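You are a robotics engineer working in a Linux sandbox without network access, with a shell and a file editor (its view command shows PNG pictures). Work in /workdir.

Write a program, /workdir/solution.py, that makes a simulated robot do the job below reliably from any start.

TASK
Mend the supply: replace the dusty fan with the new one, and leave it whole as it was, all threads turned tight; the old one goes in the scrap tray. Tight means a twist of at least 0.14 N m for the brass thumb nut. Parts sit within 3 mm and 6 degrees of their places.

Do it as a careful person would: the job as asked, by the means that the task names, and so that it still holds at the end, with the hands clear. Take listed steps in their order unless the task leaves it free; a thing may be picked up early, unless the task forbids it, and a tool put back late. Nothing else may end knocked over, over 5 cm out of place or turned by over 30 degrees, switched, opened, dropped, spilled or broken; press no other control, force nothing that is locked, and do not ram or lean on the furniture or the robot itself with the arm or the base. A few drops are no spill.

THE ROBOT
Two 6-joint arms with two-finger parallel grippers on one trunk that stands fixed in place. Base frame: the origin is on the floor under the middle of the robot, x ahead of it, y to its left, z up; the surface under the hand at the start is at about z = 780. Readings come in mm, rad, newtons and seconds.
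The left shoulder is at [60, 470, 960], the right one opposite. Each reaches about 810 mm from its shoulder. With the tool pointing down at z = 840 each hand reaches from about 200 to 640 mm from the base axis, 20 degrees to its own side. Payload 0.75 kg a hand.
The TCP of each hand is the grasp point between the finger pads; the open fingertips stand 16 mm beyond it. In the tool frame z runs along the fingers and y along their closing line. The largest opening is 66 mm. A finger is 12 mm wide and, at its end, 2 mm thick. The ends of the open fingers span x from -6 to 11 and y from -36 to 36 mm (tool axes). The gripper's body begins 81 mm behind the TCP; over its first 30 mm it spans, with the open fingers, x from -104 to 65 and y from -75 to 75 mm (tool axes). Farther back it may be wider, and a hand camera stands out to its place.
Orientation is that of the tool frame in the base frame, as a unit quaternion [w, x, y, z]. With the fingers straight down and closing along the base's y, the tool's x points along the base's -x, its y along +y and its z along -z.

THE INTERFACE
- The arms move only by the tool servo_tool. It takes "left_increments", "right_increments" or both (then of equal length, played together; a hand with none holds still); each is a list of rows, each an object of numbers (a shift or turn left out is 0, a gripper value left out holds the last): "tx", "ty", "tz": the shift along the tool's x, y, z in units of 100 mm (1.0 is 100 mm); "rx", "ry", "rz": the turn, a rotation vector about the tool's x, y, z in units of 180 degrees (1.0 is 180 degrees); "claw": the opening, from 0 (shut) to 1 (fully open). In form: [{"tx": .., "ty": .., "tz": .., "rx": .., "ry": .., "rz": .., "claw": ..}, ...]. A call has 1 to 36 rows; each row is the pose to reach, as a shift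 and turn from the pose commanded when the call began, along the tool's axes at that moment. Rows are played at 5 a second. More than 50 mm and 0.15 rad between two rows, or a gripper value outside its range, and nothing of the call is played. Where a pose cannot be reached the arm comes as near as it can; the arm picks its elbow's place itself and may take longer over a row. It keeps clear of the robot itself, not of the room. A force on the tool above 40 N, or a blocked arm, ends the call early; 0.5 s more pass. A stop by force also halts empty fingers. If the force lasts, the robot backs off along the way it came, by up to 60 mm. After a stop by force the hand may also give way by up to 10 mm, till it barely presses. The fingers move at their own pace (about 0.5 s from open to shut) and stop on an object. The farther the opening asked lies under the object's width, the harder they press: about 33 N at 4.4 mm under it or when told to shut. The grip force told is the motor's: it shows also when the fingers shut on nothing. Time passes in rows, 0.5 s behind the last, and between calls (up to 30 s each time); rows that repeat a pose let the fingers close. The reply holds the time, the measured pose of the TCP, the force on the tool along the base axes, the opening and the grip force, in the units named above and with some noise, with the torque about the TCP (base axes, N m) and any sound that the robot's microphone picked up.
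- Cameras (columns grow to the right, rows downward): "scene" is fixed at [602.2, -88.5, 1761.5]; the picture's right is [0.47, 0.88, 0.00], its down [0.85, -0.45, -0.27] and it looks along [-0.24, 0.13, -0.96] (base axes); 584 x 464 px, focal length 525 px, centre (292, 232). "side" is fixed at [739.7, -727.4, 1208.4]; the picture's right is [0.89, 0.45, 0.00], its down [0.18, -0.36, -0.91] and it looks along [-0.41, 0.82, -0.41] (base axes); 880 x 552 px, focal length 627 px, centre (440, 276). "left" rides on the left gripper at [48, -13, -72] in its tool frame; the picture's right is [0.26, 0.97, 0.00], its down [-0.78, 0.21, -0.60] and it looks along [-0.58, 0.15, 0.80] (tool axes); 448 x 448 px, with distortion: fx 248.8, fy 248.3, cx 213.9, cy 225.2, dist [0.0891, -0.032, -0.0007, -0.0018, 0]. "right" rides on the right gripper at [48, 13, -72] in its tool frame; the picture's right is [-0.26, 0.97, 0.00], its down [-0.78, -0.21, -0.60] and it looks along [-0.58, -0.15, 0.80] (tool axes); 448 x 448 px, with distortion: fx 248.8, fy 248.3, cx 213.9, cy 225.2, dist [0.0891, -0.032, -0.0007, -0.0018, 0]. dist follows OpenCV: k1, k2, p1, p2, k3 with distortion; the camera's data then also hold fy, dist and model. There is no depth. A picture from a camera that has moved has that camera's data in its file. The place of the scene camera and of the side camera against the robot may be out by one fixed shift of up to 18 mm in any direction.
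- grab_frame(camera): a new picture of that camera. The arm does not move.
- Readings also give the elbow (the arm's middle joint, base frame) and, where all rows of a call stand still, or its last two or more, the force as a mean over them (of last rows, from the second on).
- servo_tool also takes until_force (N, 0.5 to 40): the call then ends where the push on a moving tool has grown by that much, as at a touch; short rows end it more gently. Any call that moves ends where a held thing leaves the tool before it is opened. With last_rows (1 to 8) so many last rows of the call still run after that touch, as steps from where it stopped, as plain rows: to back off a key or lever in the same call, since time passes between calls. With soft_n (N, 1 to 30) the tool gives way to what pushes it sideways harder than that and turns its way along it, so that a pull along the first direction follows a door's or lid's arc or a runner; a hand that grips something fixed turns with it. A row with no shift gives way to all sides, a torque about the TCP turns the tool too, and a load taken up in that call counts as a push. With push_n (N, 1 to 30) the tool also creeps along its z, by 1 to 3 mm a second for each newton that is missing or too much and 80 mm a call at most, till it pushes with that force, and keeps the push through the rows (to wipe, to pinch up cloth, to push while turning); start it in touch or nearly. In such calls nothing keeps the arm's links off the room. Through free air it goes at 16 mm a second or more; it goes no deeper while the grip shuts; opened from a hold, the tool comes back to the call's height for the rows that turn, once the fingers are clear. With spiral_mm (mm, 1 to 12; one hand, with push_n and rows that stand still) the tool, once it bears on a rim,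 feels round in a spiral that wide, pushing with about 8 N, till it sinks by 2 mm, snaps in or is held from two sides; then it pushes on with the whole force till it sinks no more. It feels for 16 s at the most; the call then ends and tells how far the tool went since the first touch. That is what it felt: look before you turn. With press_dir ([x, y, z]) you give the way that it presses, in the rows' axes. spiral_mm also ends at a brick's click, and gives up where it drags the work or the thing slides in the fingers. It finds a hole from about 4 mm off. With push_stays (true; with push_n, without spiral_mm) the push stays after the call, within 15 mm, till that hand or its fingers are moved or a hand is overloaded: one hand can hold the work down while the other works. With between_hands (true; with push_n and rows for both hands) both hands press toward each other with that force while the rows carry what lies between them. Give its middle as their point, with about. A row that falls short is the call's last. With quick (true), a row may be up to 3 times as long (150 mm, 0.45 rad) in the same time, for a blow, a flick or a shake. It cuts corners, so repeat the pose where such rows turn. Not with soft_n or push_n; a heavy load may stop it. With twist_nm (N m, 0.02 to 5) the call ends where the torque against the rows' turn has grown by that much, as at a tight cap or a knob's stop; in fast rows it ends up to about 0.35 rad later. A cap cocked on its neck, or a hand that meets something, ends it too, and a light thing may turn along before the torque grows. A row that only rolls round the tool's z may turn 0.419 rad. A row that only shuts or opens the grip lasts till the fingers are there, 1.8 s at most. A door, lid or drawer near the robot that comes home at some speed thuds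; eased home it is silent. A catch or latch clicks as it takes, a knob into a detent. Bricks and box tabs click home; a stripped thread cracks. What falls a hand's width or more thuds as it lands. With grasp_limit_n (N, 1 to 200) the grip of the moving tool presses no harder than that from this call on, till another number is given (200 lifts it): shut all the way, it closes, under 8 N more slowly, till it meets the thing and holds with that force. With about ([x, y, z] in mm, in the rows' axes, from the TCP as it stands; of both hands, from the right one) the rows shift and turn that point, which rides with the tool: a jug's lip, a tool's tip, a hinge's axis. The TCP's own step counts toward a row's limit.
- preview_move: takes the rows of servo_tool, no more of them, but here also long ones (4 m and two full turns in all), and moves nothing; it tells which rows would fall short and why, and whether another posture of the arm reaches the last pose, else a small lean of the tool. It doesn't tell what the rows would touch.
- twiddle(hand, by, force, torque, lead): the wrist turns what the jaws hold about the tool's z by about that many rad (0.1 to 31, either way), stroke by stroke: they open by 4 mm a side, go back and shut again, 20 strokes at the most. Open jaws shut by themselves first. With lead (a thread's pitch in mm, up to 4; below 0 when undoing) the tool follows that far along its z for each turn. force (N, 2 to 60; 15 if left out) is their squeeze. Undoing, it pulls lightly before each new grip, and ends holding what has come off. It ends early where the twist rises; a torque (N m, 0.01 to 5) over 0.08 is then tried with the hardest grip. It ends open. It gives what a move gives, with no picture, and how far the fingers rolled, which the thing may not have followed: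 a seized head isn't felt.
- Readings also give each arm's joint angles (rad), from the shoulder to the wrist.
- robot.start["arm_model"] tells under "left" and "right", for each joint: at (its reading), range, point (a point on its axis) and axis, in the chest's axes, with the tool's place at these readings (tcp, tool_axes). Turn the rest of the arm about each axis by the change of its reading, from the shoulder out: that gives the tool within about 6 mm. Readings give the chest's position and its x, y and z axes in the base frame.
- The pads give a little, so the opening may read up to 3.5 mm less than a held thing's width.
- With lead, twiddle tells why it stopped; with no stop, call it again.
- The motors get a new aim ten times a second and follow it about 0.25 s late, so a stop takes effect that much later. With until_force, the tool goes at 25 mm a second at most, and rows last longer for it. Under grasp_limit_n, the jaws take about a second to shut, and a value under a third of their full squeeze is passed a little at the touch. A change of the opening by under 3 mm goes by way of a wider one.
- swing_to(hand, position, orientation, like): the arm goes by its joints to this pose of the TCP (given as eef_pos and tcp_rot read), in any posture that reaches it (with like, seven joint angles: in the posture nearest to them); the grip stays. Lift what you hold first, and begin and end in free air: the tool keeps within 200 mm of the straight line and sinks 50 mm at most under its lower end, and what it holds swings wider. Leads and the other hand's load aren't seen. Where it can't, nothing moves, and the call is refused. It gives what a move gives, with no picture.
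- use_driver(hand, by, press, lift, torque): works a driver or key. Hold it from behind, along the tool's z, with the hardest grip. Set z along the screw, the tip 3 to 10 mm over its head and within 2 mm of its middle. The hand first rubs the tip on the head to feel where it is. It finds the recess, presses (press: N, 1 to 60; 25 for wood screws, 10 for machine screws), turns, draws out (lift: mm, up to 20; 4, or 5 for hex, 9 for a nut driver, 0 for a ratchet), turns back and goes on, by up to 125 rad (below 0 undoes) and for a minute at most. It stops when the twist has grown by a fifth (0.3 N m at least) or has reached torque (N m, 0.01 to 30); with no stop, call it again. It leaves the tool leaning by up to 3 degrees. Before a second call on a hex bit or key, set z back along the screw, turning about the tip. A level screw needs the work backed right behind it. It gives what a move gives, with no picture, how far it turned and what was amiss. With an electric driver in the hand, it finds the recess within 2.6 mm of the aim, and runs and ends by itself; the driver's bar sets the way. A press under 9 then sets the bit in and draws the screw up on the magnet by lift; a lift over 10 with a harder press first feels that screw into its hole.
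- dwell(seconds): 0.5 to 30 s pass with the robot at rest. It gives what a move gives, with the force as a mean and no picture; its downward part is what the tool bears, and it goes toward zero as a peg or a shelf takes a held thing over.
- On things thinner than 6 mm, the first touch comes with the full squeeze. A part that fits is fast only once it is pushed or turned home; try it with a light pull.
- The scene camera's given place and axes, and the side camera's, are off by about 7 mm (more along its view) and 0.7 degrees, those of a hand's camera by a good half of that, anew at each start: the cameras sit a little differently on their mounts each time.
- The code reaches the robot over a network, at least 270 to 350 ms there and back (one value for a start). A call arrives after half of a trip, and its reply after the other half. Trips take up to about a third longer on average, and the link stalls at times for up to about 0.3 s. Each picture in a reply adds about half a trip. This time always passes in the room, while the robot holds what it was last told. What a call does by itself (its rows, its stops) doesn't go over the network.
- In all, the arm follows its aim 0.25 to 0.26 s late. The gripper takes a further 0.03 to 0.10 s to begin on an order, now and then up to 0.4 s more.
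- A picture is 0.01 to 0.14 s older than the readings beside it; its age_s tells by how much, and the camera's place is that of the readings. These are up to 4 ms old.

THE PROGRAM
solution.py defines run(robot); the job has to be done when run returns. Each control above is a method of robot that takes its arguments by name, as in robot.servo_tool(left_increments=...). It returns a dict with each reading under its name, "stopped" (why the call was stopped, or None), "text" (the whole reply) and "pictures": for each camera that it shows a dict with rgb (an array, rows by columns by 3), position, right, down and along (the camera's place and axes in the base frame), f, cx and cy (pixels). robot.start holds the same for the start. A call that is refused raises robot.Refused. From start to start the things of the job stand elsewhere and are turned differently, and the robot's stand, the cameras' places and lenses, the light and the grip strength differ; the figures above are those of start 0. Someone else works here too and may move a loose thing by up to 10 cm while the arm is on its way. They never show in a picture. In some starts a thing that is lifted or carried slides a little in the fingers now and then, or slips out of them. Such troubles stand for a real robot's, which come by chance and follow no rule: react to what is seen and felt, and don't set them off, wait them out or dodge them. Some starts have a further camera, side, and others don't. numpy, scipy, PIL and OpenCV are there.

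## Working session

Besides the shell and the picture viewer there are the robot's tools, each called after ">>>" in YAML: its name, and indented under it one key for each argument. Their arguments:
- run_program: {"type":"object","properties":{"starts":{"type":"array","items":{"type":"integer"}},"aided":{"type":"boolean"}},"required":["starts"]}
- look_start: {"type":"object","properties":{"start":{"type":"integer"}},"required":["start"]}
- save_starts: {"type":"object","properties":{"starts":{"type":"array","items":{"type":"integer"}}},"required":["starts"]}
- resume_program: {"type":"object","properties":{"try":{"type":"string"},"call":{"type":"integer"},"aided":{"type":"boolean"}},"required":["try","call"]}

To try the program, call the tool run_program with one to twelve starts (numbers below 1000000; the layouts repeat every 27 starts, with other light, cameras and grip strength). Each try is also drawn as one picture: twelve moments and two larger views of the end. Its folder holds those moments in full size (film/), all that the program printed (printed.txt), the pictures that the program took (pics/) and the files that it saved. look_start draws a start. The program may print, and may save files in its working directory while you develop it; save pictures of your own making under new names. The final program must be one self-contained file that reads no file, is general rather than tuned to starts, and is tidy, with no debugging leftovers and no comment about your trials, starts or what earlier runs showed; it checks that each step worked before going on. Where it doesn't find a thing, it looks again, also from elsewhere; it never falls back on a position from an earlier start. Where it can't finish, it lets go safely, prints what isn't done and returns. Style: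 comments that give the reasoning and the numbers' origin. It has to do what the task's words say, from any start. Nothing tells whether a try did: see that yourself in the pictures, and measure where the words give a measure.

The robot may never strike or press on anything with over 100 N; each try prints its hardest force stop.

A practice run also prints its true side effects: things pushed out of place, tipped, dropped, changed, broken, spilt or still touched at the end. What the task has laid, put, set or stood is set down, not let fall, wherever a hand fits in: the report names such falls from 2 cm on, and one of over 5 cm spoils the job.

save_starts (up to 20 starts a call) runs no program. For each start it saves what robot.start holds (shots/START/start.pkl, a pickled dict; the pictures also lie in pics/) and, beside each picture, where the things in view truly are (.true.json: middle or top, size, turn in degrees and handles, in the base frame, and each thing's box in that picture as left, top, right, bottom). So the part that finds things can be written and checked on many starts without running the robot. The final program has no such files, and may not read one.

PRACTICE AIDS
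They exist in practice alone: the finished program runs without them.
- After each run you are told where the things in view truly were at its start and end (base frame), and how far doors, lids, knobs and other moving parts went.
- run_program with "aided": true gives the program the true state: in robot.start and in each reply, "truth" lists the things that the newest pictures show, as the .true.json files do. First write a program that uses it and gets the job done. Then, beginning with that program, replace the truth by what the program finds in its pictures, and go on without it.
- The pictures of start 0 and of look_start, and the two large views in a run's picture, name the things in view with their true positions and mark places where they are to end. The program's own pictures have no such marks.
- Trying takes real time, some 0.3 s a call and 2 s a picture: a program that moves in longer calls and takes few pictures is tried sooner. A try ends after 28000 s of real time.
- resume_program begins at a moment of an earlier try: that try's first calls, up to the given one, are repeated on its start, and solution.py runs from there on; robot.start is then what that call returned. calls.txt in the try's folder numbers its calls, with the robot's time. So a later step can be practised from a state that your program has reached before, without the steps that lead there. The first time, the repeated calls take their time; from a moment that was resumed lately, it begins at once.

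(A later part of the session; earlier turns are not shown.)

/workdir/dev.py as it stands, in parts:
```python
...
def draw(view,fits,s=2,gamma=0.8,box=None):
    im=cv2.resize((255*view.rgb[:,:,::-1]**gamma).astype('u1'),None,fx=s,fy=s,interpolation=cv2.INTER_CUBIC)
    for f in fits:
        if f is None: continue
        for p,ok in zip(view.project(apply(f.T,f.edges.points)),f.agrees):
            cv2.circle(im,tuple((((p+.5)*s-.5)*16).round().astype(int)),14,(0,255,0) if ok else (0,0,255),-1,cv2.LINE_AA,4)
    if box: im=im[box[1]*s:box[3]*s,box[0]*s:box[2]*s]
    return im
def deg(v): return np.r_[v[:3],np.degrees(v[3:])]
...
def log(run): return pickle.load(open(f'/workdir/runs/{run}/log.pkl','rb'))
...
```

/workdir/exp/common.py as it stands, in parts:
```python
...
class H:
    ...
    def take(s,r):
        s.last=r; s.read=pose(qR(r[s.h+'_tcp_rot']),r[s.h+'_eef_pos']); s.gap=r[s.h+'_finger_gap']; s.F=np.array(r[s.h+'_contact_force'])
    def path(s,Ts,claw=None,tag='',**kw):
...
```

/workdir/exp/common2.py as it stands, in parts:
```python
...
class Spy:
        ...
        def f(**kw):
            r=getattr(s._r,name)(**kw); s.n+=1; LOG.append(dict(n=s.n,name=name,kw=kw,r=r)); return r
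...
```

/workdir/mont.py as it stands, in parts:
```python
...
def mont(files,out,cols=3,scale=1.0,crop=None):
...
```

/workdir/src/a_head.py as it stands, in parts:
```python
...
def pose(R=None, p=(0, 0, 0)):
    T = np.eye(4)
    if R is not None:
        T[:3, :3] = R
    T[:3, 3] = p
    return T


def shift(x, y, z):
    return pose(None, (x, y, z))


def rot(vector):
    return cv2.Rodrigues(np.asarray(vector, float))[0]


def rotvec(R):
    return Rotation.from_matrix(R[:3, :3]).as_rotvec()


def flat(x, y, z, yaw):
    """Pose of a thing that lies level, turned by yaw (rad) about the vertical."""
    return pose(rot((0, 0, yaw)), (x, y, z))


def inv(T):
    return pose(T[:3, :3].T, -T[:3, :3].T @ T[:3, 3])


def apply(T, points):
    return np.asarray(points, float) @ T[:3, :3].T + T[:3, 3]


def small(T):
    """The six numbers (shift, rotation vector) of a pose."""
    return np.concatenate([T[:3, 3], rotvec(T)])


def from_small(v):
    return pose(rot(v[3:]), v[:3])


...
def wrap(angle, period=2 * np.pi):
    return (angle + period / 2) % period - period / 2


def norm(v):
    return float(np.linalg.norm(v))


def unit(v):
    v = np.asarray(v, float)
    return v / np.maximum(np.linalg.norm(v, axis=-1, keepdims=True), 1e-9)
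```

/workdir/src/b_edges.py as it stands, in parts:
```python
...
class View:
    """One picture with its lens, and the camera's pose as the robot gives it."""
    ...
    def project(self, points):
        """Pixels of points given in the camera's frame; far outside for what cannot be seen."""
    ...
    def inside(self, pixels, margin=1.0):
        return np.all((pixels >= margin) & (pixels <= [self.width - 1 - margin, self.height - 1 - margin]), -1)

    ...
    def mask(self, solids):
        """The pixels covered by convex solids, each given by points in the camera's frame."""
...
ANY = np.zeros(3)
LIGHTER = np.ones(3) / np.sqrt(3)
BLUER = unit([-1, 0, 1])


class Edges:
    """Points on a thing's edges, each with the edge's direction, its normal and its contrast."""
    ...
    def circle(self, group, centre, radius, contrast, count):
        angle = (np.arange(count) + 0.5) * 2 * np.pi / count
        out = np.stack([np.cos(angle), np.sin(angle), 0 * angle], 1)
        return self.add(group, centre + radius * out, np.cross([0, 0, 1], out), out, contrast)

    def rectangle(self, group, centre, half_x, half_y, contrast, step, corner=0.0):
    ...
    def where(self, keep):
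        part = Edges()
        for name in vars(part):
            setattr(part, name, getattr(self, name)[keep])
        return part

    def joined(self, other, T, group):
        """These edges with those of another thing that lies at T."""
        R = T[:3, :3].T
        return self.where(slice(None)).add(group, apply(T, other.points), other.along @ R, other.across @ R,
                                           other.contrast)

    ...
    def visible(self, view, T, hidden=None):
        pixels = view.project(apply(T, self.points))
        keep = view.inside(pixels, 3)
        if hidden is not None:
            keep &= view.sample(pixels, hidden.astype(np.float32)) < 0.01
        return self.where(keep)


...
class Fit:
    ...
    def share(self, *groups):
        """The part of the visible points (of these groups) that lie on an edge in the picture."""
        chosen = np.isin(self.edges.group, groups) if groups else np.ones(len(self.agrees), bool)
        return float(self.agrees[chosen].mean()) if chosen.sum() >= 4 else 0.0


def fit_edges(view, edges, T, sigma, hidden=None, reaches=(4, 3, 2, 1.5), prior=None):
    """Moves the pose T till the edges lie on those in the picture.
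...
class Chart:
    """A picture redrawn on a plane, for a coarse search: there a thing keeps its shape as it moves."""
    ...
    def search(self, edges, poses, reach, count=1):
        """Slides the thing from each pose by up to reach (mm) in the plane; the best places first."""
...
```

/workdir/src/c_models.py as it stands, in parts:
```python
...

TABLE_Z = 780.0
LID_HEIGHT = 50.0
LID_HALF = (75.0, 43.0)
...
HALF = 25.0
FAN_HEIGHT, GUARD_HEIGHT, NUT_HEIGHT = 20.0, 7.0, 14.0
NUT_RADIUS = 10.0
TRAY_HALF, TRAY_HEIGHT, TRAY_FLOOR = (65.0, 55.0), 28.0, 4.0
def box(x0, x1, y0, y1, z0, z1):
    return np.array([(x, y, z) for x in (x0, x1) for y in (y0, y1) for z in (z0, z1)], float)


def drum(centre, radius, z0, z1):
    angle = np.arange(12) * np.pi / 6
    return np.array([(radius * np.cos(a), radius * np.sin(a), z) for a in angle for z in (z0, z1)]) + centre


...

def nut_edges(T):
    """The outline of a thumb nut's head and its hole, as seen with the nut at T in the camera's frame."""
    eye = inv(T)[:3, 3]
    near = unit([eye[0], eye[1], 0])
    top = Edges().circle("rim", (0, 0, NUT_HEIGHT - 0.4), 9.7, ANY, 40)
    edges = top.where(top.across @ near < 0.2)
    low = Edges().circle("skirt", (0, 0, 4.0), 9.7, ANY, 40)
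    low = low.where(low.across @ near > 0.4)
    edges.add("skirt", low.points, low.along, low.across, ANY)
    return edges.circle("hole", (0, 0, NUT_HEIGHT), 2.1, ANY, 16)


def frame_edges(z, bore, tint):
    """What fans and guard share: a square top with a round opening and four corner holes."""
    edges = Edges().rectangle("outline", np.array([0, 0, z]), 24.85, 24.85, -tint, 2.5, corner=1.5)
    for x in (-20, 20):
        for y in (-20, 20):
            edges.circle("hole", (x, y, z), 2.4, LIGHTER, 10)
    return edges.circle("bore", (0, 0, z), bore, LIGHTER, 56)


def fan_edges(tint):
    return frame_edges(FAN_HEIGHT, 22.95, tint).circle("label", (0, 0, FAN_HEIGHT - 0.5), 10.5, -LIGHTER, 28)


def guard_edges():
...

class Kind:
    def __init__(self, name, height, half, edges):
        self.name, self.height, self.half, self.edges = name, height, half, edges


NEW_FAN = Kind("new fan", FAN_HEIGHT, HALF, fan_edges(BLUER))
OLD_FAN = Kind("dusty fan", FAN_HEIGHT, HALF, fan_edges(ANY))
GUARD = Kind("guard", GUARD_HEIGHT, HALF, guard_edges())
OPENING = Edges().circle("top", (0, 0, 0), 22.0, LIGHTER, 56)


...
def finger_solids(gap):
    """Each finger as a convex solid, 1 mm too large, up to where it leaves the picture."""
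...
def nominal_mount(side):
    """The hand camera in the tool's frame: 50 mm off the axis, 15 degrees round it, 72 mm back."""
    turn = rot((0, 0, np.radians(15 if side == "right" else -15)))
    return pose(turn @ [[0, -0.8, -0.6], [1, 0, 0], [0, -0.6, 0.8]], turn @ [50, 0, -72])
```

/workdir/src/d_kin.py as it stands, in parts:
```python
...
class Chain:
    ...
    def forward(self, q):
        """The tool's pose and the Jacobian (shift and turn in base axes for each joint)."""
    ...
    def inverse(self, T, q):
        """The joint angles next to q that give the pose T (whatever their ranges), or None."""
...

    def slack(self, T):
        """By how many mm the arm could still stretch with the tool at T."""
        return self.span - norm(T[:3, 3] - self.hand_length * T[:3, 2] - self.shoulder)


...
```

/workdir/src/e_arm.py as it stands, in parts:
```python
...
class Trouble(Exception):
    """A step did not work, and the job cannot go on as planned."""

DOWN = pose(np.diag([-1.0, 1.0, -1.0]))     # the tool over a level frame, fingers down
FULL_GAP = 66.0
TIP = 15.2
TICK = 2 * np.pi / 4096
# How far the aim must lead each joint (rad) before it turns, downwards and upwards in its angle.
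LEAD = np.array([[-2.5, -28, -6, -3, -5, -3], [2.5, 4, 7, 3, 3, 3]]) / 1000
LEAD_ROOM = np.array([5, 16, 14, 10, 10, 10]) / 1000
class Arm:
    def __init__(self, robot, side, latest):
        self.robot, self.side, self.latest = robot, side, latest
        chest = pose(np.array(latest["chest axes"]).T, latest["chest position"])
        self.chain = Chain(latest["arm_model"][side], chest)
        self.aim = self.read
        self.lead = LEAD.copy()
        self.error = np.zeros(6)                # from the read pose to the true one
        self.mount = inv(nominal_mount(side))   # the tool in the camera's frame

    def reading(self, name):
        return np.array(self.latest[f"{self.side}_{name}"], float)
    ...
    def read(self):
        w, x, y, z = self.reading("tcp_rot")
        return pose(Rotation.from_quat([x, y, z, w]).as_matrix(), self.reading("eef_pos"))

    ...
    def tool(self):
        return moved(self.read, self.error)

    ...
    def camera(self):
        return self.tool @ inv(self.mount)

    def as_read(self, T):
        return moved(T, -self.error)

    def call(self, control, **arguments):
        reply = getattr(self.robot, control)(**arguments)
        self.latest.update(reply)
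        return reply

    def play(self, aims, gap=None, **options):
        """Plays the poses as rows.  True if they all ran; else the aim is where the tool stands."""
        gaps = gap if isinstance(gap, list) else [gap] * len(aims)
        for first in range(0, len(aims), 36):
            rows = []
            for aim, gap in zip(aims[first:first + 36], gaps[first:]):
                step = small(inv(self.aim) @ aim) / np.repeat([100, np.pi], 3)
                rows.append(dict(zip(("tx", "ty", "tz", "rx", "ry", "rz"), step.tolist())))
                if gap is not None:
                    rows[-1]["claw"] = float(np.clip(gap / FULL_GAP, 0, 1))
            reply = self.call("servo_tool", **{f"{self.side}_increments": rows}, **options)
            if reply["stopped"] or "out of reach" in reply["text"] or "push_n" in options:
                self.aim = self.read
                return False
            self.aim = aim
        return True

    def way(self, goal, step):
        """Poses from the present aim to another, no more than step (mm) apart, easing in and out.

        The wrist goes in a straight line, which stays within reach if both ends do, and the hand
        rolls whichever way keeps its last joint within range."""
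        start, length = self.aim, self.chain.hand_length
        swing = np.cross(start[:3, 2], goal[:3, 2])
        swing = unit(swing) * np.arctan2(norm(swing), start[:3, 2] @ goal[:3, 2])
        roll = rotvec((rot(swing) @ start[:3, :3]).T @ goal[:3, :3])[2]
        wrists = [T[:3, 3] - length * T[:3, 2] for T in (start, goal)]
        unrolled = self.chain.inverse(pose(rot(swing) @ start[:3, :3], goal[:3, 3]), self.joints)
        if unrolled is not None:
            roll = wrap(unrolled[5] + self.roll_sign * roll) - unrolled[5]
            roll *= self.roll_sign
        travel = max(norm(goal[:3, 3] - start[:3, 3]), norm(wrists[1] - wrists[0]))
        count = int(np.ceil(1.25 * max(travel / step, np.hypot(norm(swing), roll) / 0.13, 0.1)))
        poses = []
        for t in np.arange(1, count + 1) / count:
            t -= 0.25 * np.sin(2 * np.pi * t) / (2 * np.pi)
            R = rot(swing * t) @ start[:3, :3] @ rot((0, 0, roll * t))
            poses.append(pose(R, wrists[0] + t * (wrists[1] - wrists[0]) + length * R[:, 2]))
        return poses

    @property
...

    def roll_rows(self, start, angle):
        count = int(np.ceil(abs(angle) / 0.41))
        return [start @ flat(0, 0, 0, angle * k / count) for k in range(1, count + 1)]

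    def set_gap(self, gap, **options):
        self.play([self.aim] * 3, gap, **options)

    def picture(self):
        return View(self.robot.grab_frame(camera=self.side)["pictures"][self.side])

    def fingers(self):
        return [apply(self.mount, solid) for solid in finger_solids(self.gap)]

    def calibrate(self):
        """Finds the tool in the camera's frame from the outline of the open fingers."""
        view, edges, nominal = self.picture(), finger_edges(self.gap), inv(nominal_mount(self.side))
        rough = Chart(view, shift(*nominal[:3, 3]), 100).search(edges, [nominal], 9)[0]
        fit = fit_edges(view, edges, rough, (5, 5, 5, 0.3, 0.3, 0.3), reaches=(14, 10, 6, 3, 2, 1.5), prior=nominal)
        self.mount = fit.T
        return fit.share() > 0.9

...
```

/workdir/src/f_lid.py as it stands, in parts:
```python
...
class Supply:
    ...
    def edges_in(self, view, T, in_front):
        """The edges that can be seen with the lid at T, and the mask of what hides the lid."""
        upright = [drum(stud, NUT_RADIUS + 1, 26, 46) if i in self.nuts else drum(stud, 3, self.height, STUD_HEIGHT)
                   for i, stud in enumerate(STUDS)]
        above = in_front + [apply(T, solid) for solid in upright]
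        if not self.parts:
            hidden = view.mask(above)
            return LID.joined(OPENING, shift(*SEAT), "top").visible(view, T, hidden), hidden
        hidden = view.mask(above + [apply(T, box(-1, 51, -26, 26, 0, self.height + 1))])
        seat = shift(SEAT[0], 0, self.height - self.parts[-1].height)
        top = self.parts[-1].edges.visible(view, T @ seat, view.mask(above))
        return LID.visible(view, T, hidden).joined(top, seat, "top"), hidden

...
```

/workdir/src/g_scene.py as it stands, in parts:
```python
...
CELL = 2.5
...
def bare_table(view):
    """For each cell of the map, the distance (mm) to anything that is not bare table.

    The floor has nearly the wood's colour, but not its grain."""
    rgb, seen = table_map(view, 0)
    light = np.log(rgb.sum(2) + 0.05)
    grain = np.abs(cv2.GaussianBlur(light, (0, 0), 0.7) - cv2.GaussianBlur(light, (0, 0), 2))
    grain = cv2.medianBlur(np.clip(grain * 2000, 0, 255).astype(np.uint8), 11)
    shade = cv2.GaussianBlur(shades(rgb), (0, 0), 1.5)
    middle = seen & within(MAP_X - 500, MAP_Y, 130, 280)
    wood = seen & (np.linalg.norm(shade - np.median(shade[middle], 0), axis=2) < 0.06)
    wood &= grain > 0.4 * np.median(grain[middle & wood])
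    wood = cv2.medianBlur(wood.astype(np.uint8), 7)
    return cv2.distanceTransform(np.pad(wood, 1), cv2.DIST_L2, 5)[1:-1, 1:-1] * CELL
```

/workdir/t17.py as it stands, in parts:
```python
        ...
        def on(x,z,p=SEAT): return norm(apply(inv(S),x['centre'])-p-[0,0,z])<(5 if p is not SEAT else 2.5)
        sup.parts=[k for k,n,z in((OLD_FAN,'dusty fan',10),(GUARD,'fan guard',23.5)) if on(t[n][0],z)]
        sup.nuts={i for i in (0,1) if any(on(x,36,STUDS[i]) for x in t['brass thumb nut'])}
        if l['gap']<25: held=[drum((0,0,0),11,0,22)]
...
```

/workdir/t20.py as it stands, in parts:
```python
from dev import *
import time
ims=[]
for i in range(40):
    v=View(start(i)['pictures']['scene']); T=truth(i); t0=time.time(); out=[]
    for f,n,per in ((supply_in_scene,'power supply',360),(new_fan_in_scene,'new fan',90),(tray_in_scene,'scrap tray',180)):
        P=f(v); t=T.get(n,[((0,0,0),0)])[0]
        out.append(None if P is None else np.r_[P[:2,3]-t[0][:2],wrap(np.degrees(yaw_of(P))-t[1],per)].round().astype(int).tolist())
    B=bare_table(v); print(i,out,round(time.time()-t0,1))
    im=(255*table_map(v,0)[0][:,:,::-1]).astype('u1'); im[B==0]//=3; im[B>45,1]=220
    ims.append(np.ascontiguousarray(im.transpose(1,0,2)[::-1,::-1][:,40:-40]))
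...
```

View /workdir/v/m.png

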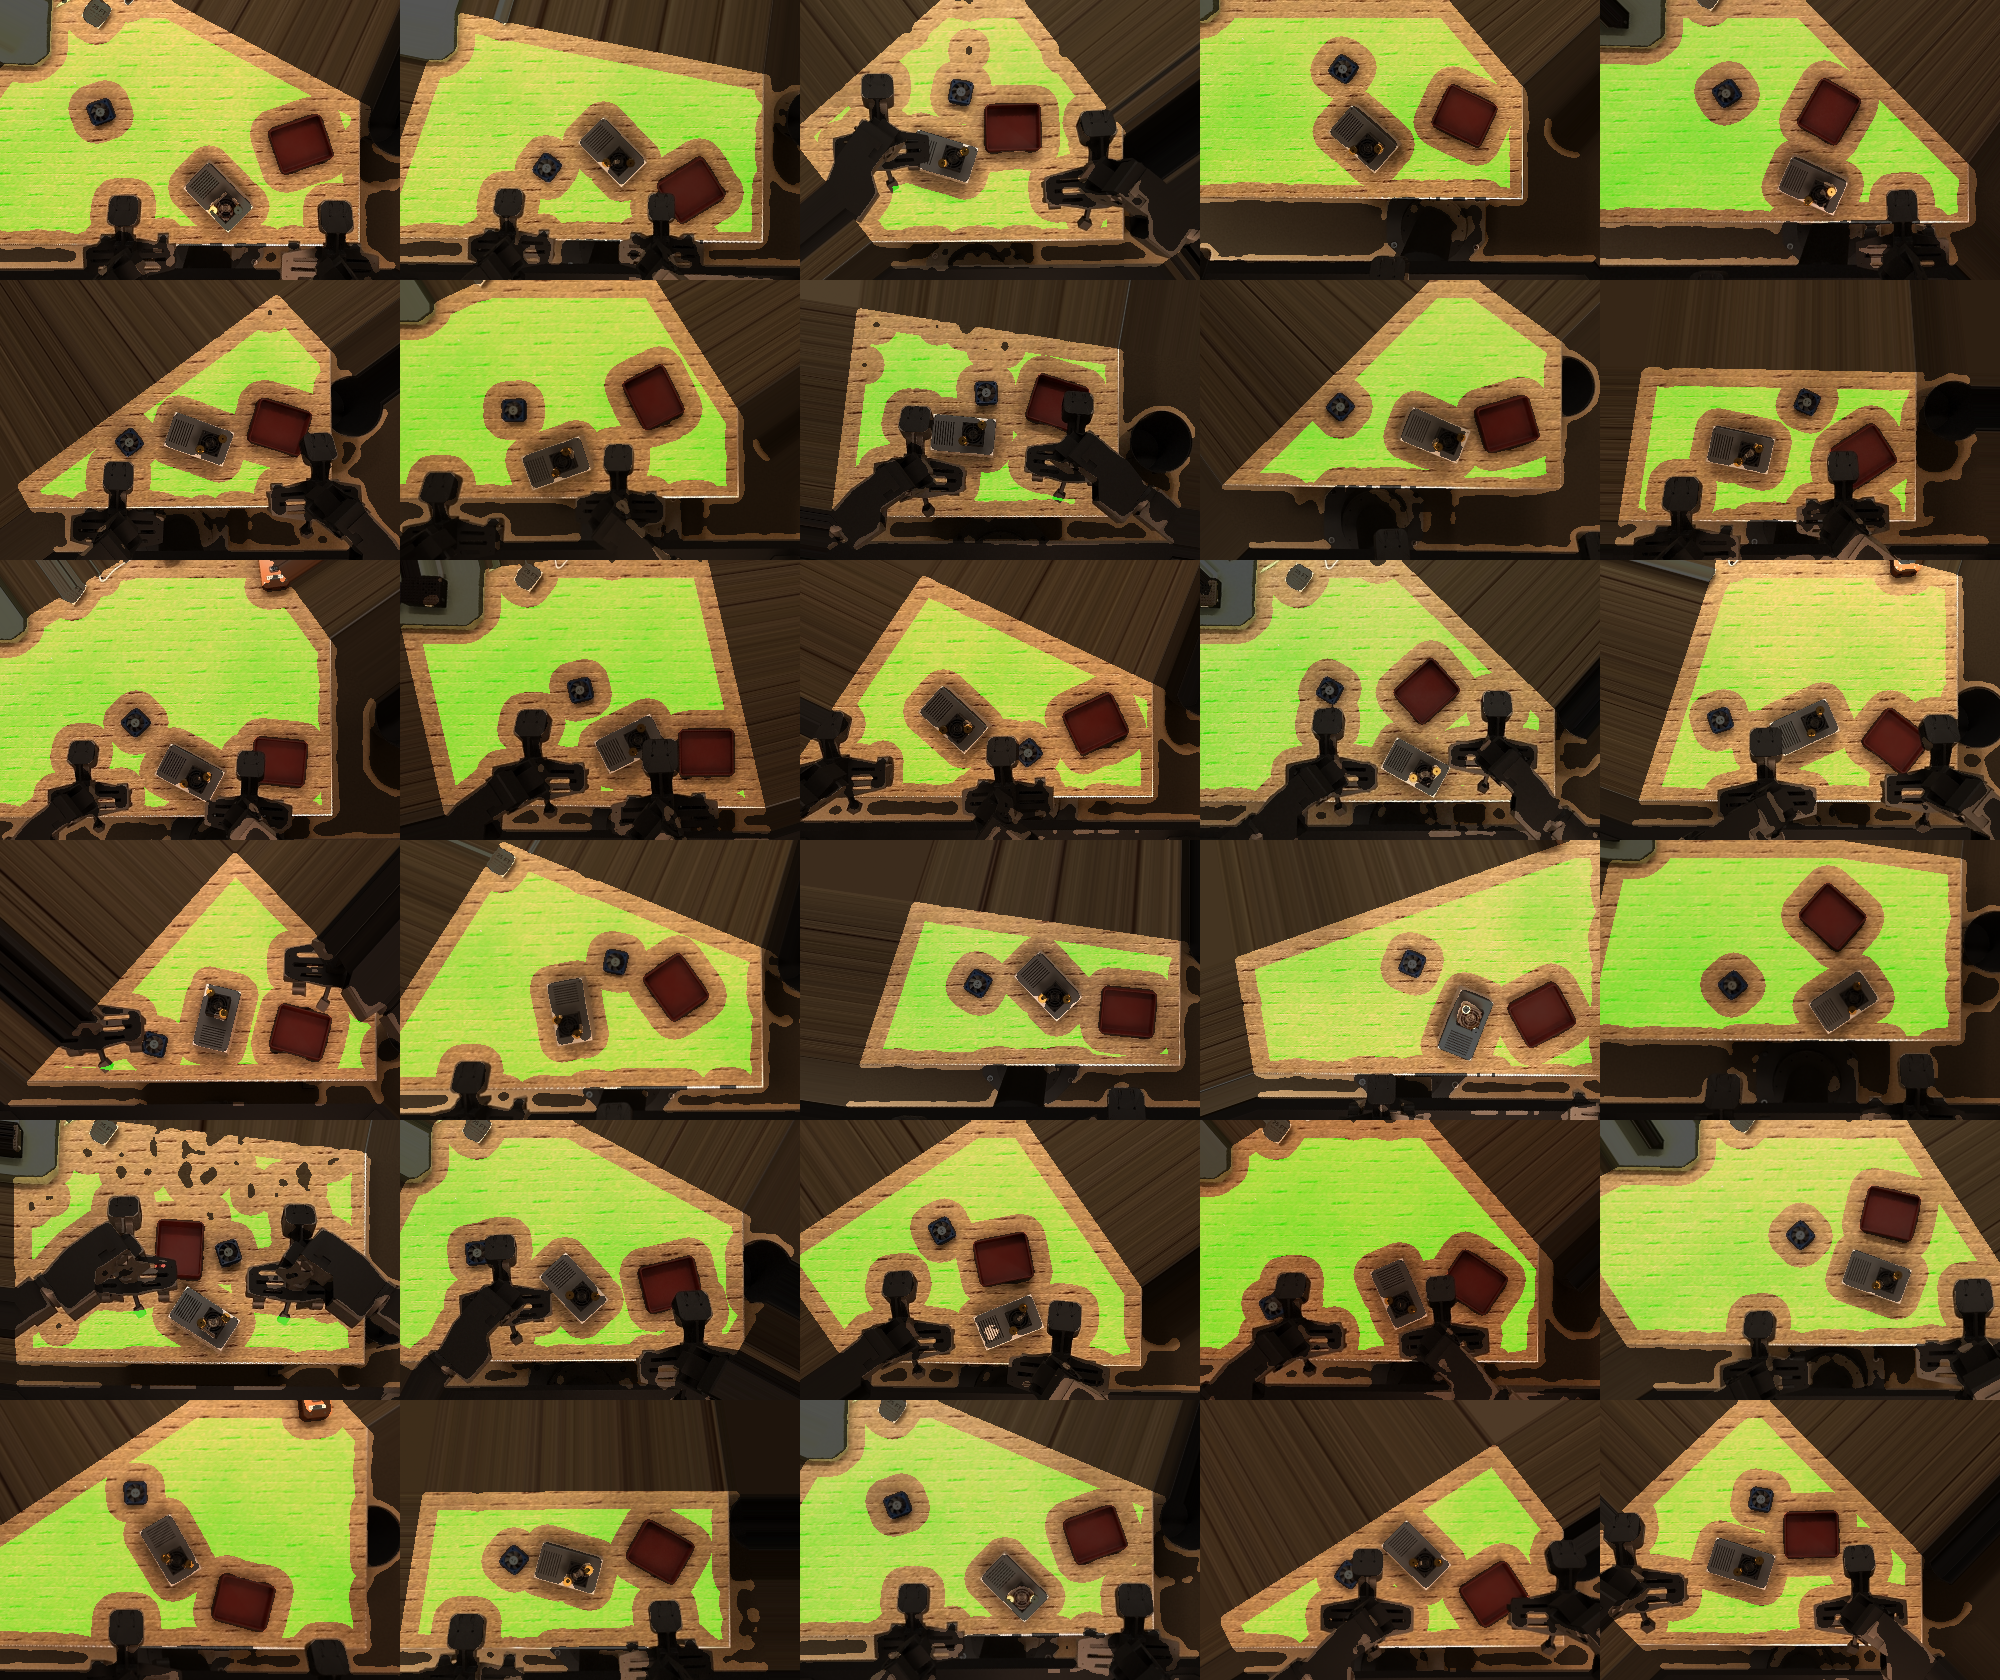

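```bash
cd /workdir
python3 - <<'EOF'
p='/workdir/src/g_scene.py'; s=open(p).read()
i=s.index("    wood = seen & (np.linalg.norm(shade")
s=s[:i]+'''    brown = seen & (np.linalg.norm(shade - np.median(shade[middle], 0), axis=2) < 0.06)
    wood = (brown & (grain > 0.4 * np.median(grain[middle & brown]))).astype(np.uint8)
    wood = cv2.morphologyEx(cv2.medianBlur(wood, 7), cv2.MORPH_OPEN, np.ones((19, 19)))
    top = cv2.fillConvexPoly(np.zeros_like(wood), cv2.convexHull(cv2.findNonZero(wood)), 1)
    bare = cv2.medianBlur(top * brown, 5)
    return cv2.distanceTransform(np.pad(bare, 1), cv2.DIST_L2, 5)[1:-1, 1:-1] * CELL
'''
open(p,'w').write(s)

p='/workdir/src/c_models.py'; s=open(p).read()
i=s.index('class Kind'); j=s.index('OPENING =')
s=s[:i]+s[j:]
i=s.index('def nut_edges'); j=s.index('def frame_edges')
s=s[:i]+s[j:]
s=s.replace('''OPENING = Edges().circle("top", (0, 0, 0), 22.0, LIGHTER, 56)
''','''def nut_edges(eye):
    """The outline of a thumb nut's head, and its hole, as seen from the point eye."""
    near = unit([eye[0], eye[1], 0])
    top = Edges().circle("rim", (0, 0, NUT_HEIGHT - 0.4), 9.7, ANY, 40)
    low = Edges().circle("skirt", (0, 0, 4.0), 9.7, ANY, 40)
    edges = top.where(top.across @ near < 0.2).joined(low.where(low.across @ near > 0.4), np.eye(4), "skirt")
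    return edges.circle("hole", (0, 0, NUT_HEIGHT), 2.1, ANY, 16)


def tray_edges(eye):
    """The tray's outline against the table: its foot where a wall faces the eye, else its rim."""
    rim, foot = (Edges().rectangle("outline", np.array([0, 0, z]), *TRAY_HALF, -REDDER, 5, corner=10)
                 for z in (TRAY_HEIGHT, 0))
    facing = np.sum((eye - rim.points) * rim.across, 1) > 0
    return rim.where(~facing).joined(foot.where(facing), np.eye(4), "outline")


OPENING = Edges().circle("top", (0, 0, 0), 22.0, LIGHTER, 56)
''')
open(p,'w').write(s)
p='/workdir/src/b_edges.py'; s=open(p).read()
s=s.replace("BLUER = unit([-1, 0, 1])","BLUER = unit([-1, 0, 1])\nREDDER = unit([0.5, -1, 0])")
open(p,'w').write(s)
EOF
cat > src/d_parts.py <<'EOF'

class Kind:
    """A kind of loose thing.  Its origin is the middle of its underside."""

    def __init__(self, name, half, height, edges, symmetry, pads=None):
        self.name, self.half, self.height, self.symmetry = name, np.broadcast_to(half, 2), height, symmetry
        self.edges_from = edges if callable(edges) else lambda eye: edges
        self.pads = pads        # how far over its underside the middle of the finger pads goes
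        self.round = symmetry == 0
        self.opening = 32.0 if self.round else FULL_GAP

    def solid(self, margin):
        if self.round:
            return drum((0, 0, 0), self.half[0] + margin, -margin, self.height + margin)
        x, y = self.half + margin
        return box(-x, x, -y, y, -margin, self.height + margin)

    def refined(self, view, T, hidden, sigma, prior):
        fit = fit_edges(view, self.edges_from(inv(T)[:3, 3]), T, sigma, hidden, prior=prior)
        marks = [fit.share(group) for group in set(fit.edges.group) - {"skirt", "bar"}
                 if np.sum(fit.edges.group == group) >= 8]
        fit.score = (np.mean(marks) + min(marks)) / 2 if marks and fit.count >= 20 else 0.0
        return fit

    def fits(self, view, guess, hidden, doubt, sigma, turn):
        """Fits near the guess: first from the guess itself, then from a search within doubt (mm)
        and turn (degrees) of it.  sigma is as for fit_edges."""
        yield self.refined(view, guess, hidden, sigma, guess)
        edges = self.edges_from(inv(guess)[:3, 3])
        turns = [0] if self.round else np.radians(np.linspace(-turn, turn, 1 + 2 * int(np.ceil(turn / 5))))
        poses = [guess @ flat(0, 0, rise * sigma[2], angle) for angle in turns for rise in (-1, 0, 1)]
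        chart = Chart(view, guess @ shift(0, 0, self.height), doubt + 1.8 * self.half[0] + 10, hidden)
        found = [self.refined(view, T, hidden, sigma, T) for T in chart.search(edges, poses, doubt, 5)]
        yield from sorted(found, key=lambda fit: -fit.score)


NUT = Kind("thumb nut", NUT_RADIUS, NUT_HEIGHT, nut_edges, 0, pads=8.5)
GUARD = Kind("guard", HALF, GUARD_HEIGHT, guard_edges(), 4, pads=7.0)
OLD_FAN = Kind("dusty fan", HALF, FAN_HEIGHT, fan_edges(ANY), 4, pads=10.0)
NEW_FAN = Kind("new fan", HALF, FAN_HEIGHT, fan_edges(BLUER), 4, pads=10.0)
TRAY = Kind("scrap tray", TRAY_HALF, TRAY_HEIGHT, tray_edges, 2)
EOF
python3 - <<'EOF'
p='/workdir/src/e_arm.py'; s=open(p).read()
s=s.replace("FULL_GAP = 66.0\n","")
i=s.index("    def play(self"); j=s.index("    def roll_rows")
s=s[:i]+'''    def play(self, aims, gap=None, **options):
        """Plays the poses as rows.  Gives why they did not all run, or None."""
        poses = []
        for aim in aims:
            before = poses[-1] if poses else self.aim
            step = small(inv(before) @ aim)
            rolls = norm(step[:5]) < 1e-3
            count = int(max(norm(step[:3]) / 49, norm(step[3:]) / (0.415 if rolls else 0.148))) + 1
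            poses += [before @ from_small(step * k / count) for k in range(1, count + 1)]
        for first in range(0, len(poses), 36):
            batch = poses[first:first + 36]
            claw = {} if gap is None else {"claw": gap / FULL_GAP}
            steps = [small(inv(self.aim) @ aim) / np.repeat([100, np.pi], 3) for aim in batch]
            rows = [dict(zip(("tx", "ty", "tz", "rx", "ry", "rz"), step.tolist()), **claw) for step in steps]
            reply = self.call("servo_tool", **{f"{self.side}_increments": rows}, **options)
            stop = reply["stopped"] or ("out of reach" if "out of reach" in reply["text"] else None)
            self.aim = self.read if stop else batch[-1]
            if self.held and self.gap < 2 * self.held.kind.half[0] - 6:
                raise Slipped(self)
            if stop:
                return stop
        return None

    @property
    def roll_sign(self):
        return float(np.sign(self.chain.axes[5] @ self.chain.tool[:3, 2]))

    @property
    def aims(self):
        """The angles that the joints are told to take."""
        aims = self.chain.inverse(self.aim, self.joints)
        return self.joints if aims is None else aims

    def pose_for(self, aims):
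        aims = np.clip(aims, self.chain.range[:, 0] + 0.004, self.chain.range[:, 1] - 0.004)
        aims[2] = max(aims[2], self.chain.straight + 0.05)
        return self.chain.forward(aims)[0]

    def with_shoulder(self, lead):
        """The present aim, but with the shoulder's leading its angle by so much (rad)."""
        aims = self.aims
        aims[1] = self.joints[1] + lead
        return self.pose_for(aims)

    @property
    def resting(self):
        """An aim under which the arm stays where it is."""
        return self.with_shoulder(self.lead[:, 1].mean())

    @property
    def bearing(self):
        """An aim under which the tool just begins to sink."""
        return self.with_shoulder(self.lead[1, 1])

    def follow(self, path, gap=None):
        """Runs through joint angles, each aim leading its joint in the way that it has to turn.

        The shoulder goes on creeping while its aim leads, so its lead is taken back at the end."""
        q, leads, rows = self.joints, self.aims - self.joints, []
        moving = np.ptp([q] + path, axis=0) > TICK / 2
        for angles in path:
            leads = np.select([moving & (angles > q + 1e-5), moving & (angles < q - 1e-5)], self.lead[::-1], leads)
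            q = angles
            rows.append(self.pose_for(q + leads))
        leads[1] = self.lead[:, 1].mean()
        return self.play(rows + rows[-1:] * 2 + [self.pose_for(q + leads)], gap)

    def leaned(self, T):
        """The true pose T, leaning about its TCP no more than it takes to bring it within reach."""
        for _ in range(5):
            short = 3 - self.chain.slack(self.as_read(T))
            if short > 0:
                axis = np.cross(T[:3, 2], unit(self.chain.wrist(T) - self.chain.shoulder))
                T = pose(rot(axis / (axis @ axis) * short / self.chain.hand_length) @ T[:3, :3], T[:3, 3])
        return T

    def way(self, goal, step):
        """Joint angles that lead to a pose in steps of at most so many mm, easing in and out.

        The wrist goes in a straight line, which stays within reach if both ends do, and the hand
        rolls whichever way keeps its last joint within range."""
        q = self.joints
        start, wrist = self.chain.forward(q)[0], self.chain.wrist
        swing = np.cross(start[:3, 2], goal[:3, 2])
        swing = unit(swing) * np.arctan2(norm(swing), start[:3, 2] @ goal[:3, 2])
        travel = max(norm(goal[:3, 3] - start[:3, 3]), norm(wrist(goal) - wrist(start)))
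        roll = rotvec((rot(swing) @ start[:3, :3]).T @ goal[:3, :3])[2]
        count = int(np.ceil(1.25 * max(travel / step, norm(swing) / 0.1, min(abs(roll), 0.8) / 0.12, 0.1)))
        parts = np.arange(1, count + 1) / count
        parts -= 0.25 * np.sin(2 * np.pi * parts) / (2 * np.pi)
        path = []
        for t in parts:
            R = rot(swing * t) @ start[:3, :3]
            point = wrist(start) + t * (wrist(goal) - wrist(start)) + self.chain.hand_length * R[:, 2]
            q = self.chain.inverse(pose(R, point), q)
            if q is None:
                raise Trouble(f"the {self.side} hand cannot reach {goal[:3, 3].round()}")
            path.append(q)
        roll = np.clip(wrap(q[5] + self.roll_sign * roll), -MOST_ROLL, MOST_ROLL) - q[5]
        # Rows that only roll may be three times as fast, so most of a long roll comes first.
        ahead = np.sign(roll) * max(abs(roll) - 0.1 * count, 0)
        ahead = ahead if abs(ahead) > 0.5 else 0.0
        ahead = np.clip(self.joints[5] + ahead, -MOST_ROLL, MOST_ROLL) - self.joints[5] if ahead else 0.0
        return ahead, [q + np.eye(6)[5] * (ahead + t * (roll - ahead)) for q, t in zip(path, parts)]

    def move(self, goal, gap=None, step=35, may_stop=False):
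        """To a true pose, as near as the soft joints get at one go (2 to 3 mm)."""
        target = self.as_read(self.leaned(goal))
        ahead, path = self.way(target, step)
        stop = None
        if ahead:
            stop = self.play(self.roll_rows(self.resting, ahead * self.roll_sign), gap)
            path = self.way(target, step)[1]
        stop = stop or self.follow(path, gap)
        if stop and not may_stop:
            raise Trouble(f"the {self.side} hand was stopped: {stop}")
        return stop

    def raise_by(self, height, step, **options):
        return self.move(shift(0, 0, height) @ self.tool, step=step, **options)

    def turn_joints(self, change, learn=True):
        """A small move by the joints, which also learns the lead that each one needs."""
        before = self.joints
        stop = self.follow([before + change])
        if learn and not stop:
            for j in np.flatnonzero(np.abs(change) > TICK / 2):
                way, short = int(change[j] > 0), before[j] + change[j] - self.joints[j]
                if (self.joints[j] - before[j]) * np.sign(change[j]) < TICK / 2:
                    short = np.sign(change[j]) * max(1.5 * abs(short), 3 * TICK)
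                self.lead[way, j] += 0.5 * short
                self.lead[1 - way, j] += 0.2 * short
            self.lead = np.clip(self.lead, LEAD - LEAD_ROOM, LEAD + LEAD_ROOM)

    def tap(self, down):
        """Lowers (or lifts) the tool by a few mm with the shoulder alone; gives how far it went."""
        change, before = np.zeros(6), self.read[2, 3]
        change[1] = -down / self.chain.forward(self.joints)[1][2, 1]
        self.turn_joints(change, learn=False)
        return before - self.read[2, 3]

    def correct(self, d, height, learn=True):
        """Moves the tool by a few mm, with as few joints as will do.

        Every joint that turns stops up to 1 mm off at the tool.  The waist and the wrist's pitch
        are the finest, and the shoulder alone moves the tool almost straight up or down; the price
        is a third of a degree of tilt for each mm along the arm."""
        jacobian = self.chain.forward(self.joints)[1]
        joints = [0, 4, 5] + ([1] if abs(d[2]) > height else [])
        rows = [0, 1, 5] + ([2] if abs(d[2]) > height else [])
        change = np.zeros(6)
        change[joints] = np.linalg.solve(jacobian[np.ix_(rows, joints)], d[rows])
        self.turn_joints(change, learn)

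'''+s[j:]
s=s.replace('''    def set_gap(self, gap, **options):
        self.play([self.aim] * 3, gap, **options)
''','''    def set_gap(self, gap):
        self.play([self.resting] * 3, gap)

    def swing(self, T):
        """To a pose by the robot's own joint move, after which the aim is known exactly."""
        x, y, z, w = Rotation.from_matrix(T[:3, :3]).as_quat()
        self.call("swing_to", hand=self.side, position=T[:3, 3].tolist(), orientation=[w, x, y, z])
        self.aim = T
''')
s=s.replace('''    def calibrate(self):''','''    def in_front(self):
        """What hides the things beyond the hand from its camera."""
        held = [apply(self.mount @ self.hold, self.held.kind.solid(1.5))] if self.held else []
        return self.fingers() + held

    def calibrate(self):''')
s=s.replace('''        self.mount = inv(nominal_mount(side))   # the tool in the camera's frame
''','''        self.mount = inv(nominal_mount(side))   # the tool in the camera's frame
        self.held, self.hold = None, None       # the part in the jaws, and its pose in the tool's frame
''')
s=s.replace('''DOWN = pose(''','''class Slipped(Trouble):
    """What a hand held has left its jaws."""

    def __init__(self, arm):
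        super().__init__(f"the {arm.held.kind.name} slipped out of the {arm.side} hand")
        self.arm = arm


DOWN = pose(''')
s=s.replace("TICK = 2 * np.pi / 4096\n","TICK = 2 * np.pi / 4096\nMOST_ROLL = 3.03\n")
open(p,'w').write(s)
p='/workdir/src/c_models.py'; s=open(p).read()
s=s.replace("TABLE_Z = 780.0\n","FULL_GAP = 66.0\nTABLE_Z = 780.0\n")
open(p,'w').write(s)
p='/workdir/src/d_kin.py'; s=open(p).read()
s=s.replace('''    def slack(self, T):
        """By how many mm the arm could still stretch with the tool at T."""
        return self.span - norm(T[:3, 3] - self.hand_length * T[:3, 2] - self.shoulder)''','''    def wrist(self, T):
        return T[:3, 3] - self.hand_length * T[:3, 2]

    def slack(self, T):
        """By how many mm the arm could still stretch with the tool at T."""
        return self.span - norm(self.wrist(T) - self.shoulder)''')
open(p,'w').write(s)
p='/workdir/src/f_lid.py'; s=open(p).read()
s=s.replace("top = self.parts[-1].edges.visible(","top = self.parts[-1].edges_from(None).visible(")
open(p,'w').write(s)
EOF
cat > t21.py <<'EOF'
# loose + held part fits on the logged pictures
from dev import *
import sys,time
KIND={'brass thumb nut':NUT,'fan guard':GUARD,'dusty fan':OLD_FAN,'new fan':NEW_FAN,'scrap tray':TRAY}
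ims=[]
for run in sys.argv[1:]:
    L=log(run); mount=[l for l in L if 'mount' in l][0]['mount']; gap=66; lastfit=None
    side=list([l for l in L if 'mount' in l][0]['r']['pictures'])[0]
    for l in L:
        if l['name']!='grab_frame': gap=l['r'].get(side+'_finger_gap',gap); continue
        v=View(list(l['r']['pictures'].values())[0])
        if 'T' in l and l is not L[-1] and l['n']>8 and l['n']<L[-1]['n']-6: continue
        hid=v.mask([apply(mount,x) for x in finger_solids(gap)])
        for t in l['r']['truth']:
            k=KIND.get(t['name'])
            if k is None or t['foot_top_z'][0]>781: continue
            G=inv(v.given)@flat(*t['centre'][:2],780,np.radians(t['yaw']))
            px=v.project(apply(G,(0,0,k.height)))
            if not v.inside(px,15) or hid[int(px[1]),int(px[0])] or norm(G[:3,3])>330: continue
            t0=time.time(); F=list(k.fits(v,G,hid,40,(30,30,8,4,4,20),15)); f=max(F,key=lambda f:f.score)
            print(run,l['n'],k.name,'dist',round(norm(G[:3,3])),'scores',np.array([x.score for x in F]),f.count,deg(small(inv(G)@f.T)),round(time.time()-t0,1))
            c=v.project(apply(f.T,(0,0,k.height))).astype(int); r=110 if k is TRAY else 55
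            im=draw(v,[f],s=2); im=np.pad(im,((300,300),(300,300),(0,0)))[300+2*(c[1]-r):300+2*(c[1]+r),300+2*(c[0]-r):300+2*(c[0]+r)]
            if im.size: im=cv2.resize(im,(220,220)); cv2.putText(im,f"{l['n']} {f.score:.2f}",(3,14),0,.5,(0,255,0)); ims.append(im)
mont.mont(ims[:54],'v/m.png',9,1)
EOF
python3 t21.py 009_start2 009_start0 010_start6 010_start8 | cut -c1-190
```

```text
009_start2 7 new fan dist 311 scores [0.08 0.84 0.84 0.84 0.83 0.2 ] 177 [-14.67   8.07  -2.78   3.11   3.79  -2.04] 0.1
009_start2 138 thumb nut dist 152 scores [0.   1.   0.97 0.8  0.4  0.35] 48 [-7.11 -3.97  0.25 -0.8  -1.2  -5.52] 0.1
009_start2 179 thumb nut dist 107 scores [0.   0.89 0.88 0.85 0.14 0.  ] 39 [-7.55 -0.91  2.46 -2.46 -0.79 -0.4 ] 0.1
009_start2 182 thumb nut dist 151 scores [0.   0.93 0.76 0.66 0.08 0.  ] 46 [-5.36 -4.03  8.01 -2.52 -0.93  6.52] 0.1
009_start2 248 thumb nut dist 241 scores [0.   0.84 0.76 0.51 0.27 0.27] 42 [  3.07 -11.6    6.65   0.51  -1.16  -3.99] 0.1
009_start2 250 thumb nut dist 138 scores [0.   0.38 0.   0.   0.   0.  ] 22 [-30.51  15.32  13.61  -0.36   1.17  -1.69] 0.1
009_start2 252 guard dist 105 scores [0.2  0.81 0.47 0.37 0.3  0.25] 240 [ 0.61  2.63  1.32 -0.54 -4.33  0.4 ] 0.3
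009_start2 255 guard dist 155 scores [0.21 0.92 0.92 0.9  0.23 0.21] 271 [ 4.77  0.59  2.08 -1.07 -3.68 -0.15] 0.2
009_start2 255 thumb nut dist 172 scores [0.   1.   0.74 0.67 0.4  0.  ] 52 [ 1.93 -3.56  7.8  -1.74  0.55  0.02] 0.1
009_start2 347 dusty fan dist 108 scores [0.2  0.87 0.87 0.87 0.39 0.27] 152 [ 1.03  1.5   2.36 -2.56 -4.72  0.18] 0.3
009_start2 350 dusty fan dist 156 scores [0.12 0.97 0.97 0.96 0.61 0.32] 196 [ 5.58  2.68  1.75 -0.11 -4.56 -0.18] 0.2
009_start2 353 new fan dist 296 scores [0.12 0.85 0.85 0.85 0.84 0.84] 179 [-12.27   5.02  -2.37   2.62   3.85  -1.52] 0.1
009_start2 353 thumb nut dist 229 scores [0.   1.   1.   0.58 0.   0.  ] 36 [-1.17 -9.27 10.93 -1.26  0.36 -1.41] 0.1
009_start2 355 thumb nut dist 220 scores [0.   1.   0.97 0.93 0.13 0.07] 50 [ -4.39 -13.27   0.26  -1.64  -1.56   4.99] 0.1
009_start2 355 thumb nut dist 258 scores [0.53 1.   1.   0.83 0.61 0.6 ] 52 [ -2.76 -17.47   8.16  -1.4   -0.27   3.22] 0.1
009_start0 143 scrap tray dist 259 scores [0.76 0.88 0.86 0.82 0.58 0.51] 38 [ 0.92  4.07 -0.41 -1.3  -1.17  1.58] 0.1
009_start0 150 thumb nut dist 144 scores [0.   0.93 0.9  0.64 0.36 0.21] 50 [-3.69  4.66  8.83  0.72 -0.39 12.3 ] 0.1
009_start0 249 thumb nut dist 143 scores [0.   0.93 0.93 0.68 0.2  0.18] 36 [-4.48 -2.79 -5.18 -6.58  1.37 -0.8 ] 0.1
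009_start0 336 thumb nut dist 231 scores [0.   1.   0.89 0.86 0.   0.  ] 35 [ -4.89 -10.92   7.99  -1.79  -0.55  -3.63] 0.1
009_start0 340 guard dist 103 scores [0.14 0.82 0.29 0.26 0.14 0.13] 220 [ 4.37 -4.75  7.12 -0.63 -1.69  1.62] 0.3
009_start0 343 guard dist 154 scores [0.13 0.91 0.91 0.4  0.22 0.17] 265 [ 5.25 -5.83  6.   -1.28 -1.06  1.57] 0.2
009_start0 343 thumb nut dist 157 scores [0.   0.84 0.83 0.69 0.21 0.21] 35 [-4.22 -9.24  6.24 -2.37  0.24  9.56] 0.1
009_start0 443 dusty fan dist 107 scores [0.13 0.87 0.4  0.32 0.32 0.19] 153 [ 4.86 -5.04  6.57 -1.1  -2.34  1.66] 0.3
009_start0 446 dusty fan dist 157 scores [0.09 0.94 0.94 0.36 0.36 0.3 ] 193 [ 4.7  -6.96  6.3  -1.3  -0.39  1.65] 0.2
009_start0 449 guard dist 300 scores [0.25 0.87 0.87 0.87 0.24 0.24] 179 [ 5.71  0.69  3.72 -0.1  -1.58  1.87] 0.2
009_start0 449 thumb nut dist 248 scores [0.   0.95 0.95 0.91 0.33 0.  ] 37 [-7.27 -7.72  7.65 -0.33  0.16 -7.49] 0.1
009_start0 449 thumb nut dist 254 scores [0.36 0.89 0.87 0.87 0.83 0.33] 50 [ 0.81 -6.21  3.08  0.13  1.12  0.06] 0.1
010_start6 5 new fan dist 314 scores [0.1  0.76 0.75 0.75 0.75 0.75] 171 [ 1.15 19.04  7.54  3.44 -0.5   0.42] 0.1
010_start6 213 thumb nut dist 177 scores [0.   1.   1.   0.93 0.23 0.21] 46 [-8.93 -4.02 -6.5   0.59 -0.69  0.62] 0.1
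010_start6 217 thumb nut dist 176 scores [0.   1.   1.   0.71 0.25 0.19] 53 [-9.22 -3.21 -5.25  1.78 -0.71  1.42] 0.1
010_start6 221 thumb nut dist 174 scores [0.   1.   1.   0.73 0.2  0.13] 38 [-11.04  -4.05  -7.46  -0.16   1.1    0.82] 0.1
010_start6 225 new fan dist 277 scores [0.15 0.63 0.61 0.61 0.61 0.33] 113 [-3.06  9.38  9.33  3.3  -0.12  0.25] 0.1
010_start6 225 thumb nut dist 172 scores [0.   1.   1.   0.8  0.22 0.  ] 39 [-12.1   -4.38  -7.67  -0.8    1.11  -0.16] 0.1
010_start6 229 new fan dist 281 scores [0.   0.32 0.32 0.27 0.14 0.13] 59 [-0.48 11.96  7.3   2.78 -1.16 -0.27] 0.1
010_start6 229 thumb nut dist 171 scores [0.   1.   1.   0.66 0.21 0.  ] 50 [-11.41  -2.18  -4.81   2.75  -0.4   -0.11] 0.1
010_start6 233 thumb nut dist 169 scores [0.   0.97 0.67 0.66 0.23 0.21] 50 [-11.33  -0.67   0.03   2.45  -0.13  -7.1 ] 0.1
010_start6 237 thumb nut dist 168 scores [0.   1.   0.81 0.52 0.23 0.  ] 48 [-11.82  -0.51  -0.15   2.76  -0.48   8.51] 0.1
010_start6 241 thumb nut dist 167 scores [0.   1.   0.88 0.77 0.2  0.  ] 42 [-13.43  -1.32  -1.27  -2.13   2.12  -3.73] 0.1
010_start6 244 thumb nut dist 166 scores [0.   1.   0.89 0.52 0.32 0.  ] 40 [-13.91  -1.36  -1.51  -2.21   2.6   -4.51] 0.1
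```

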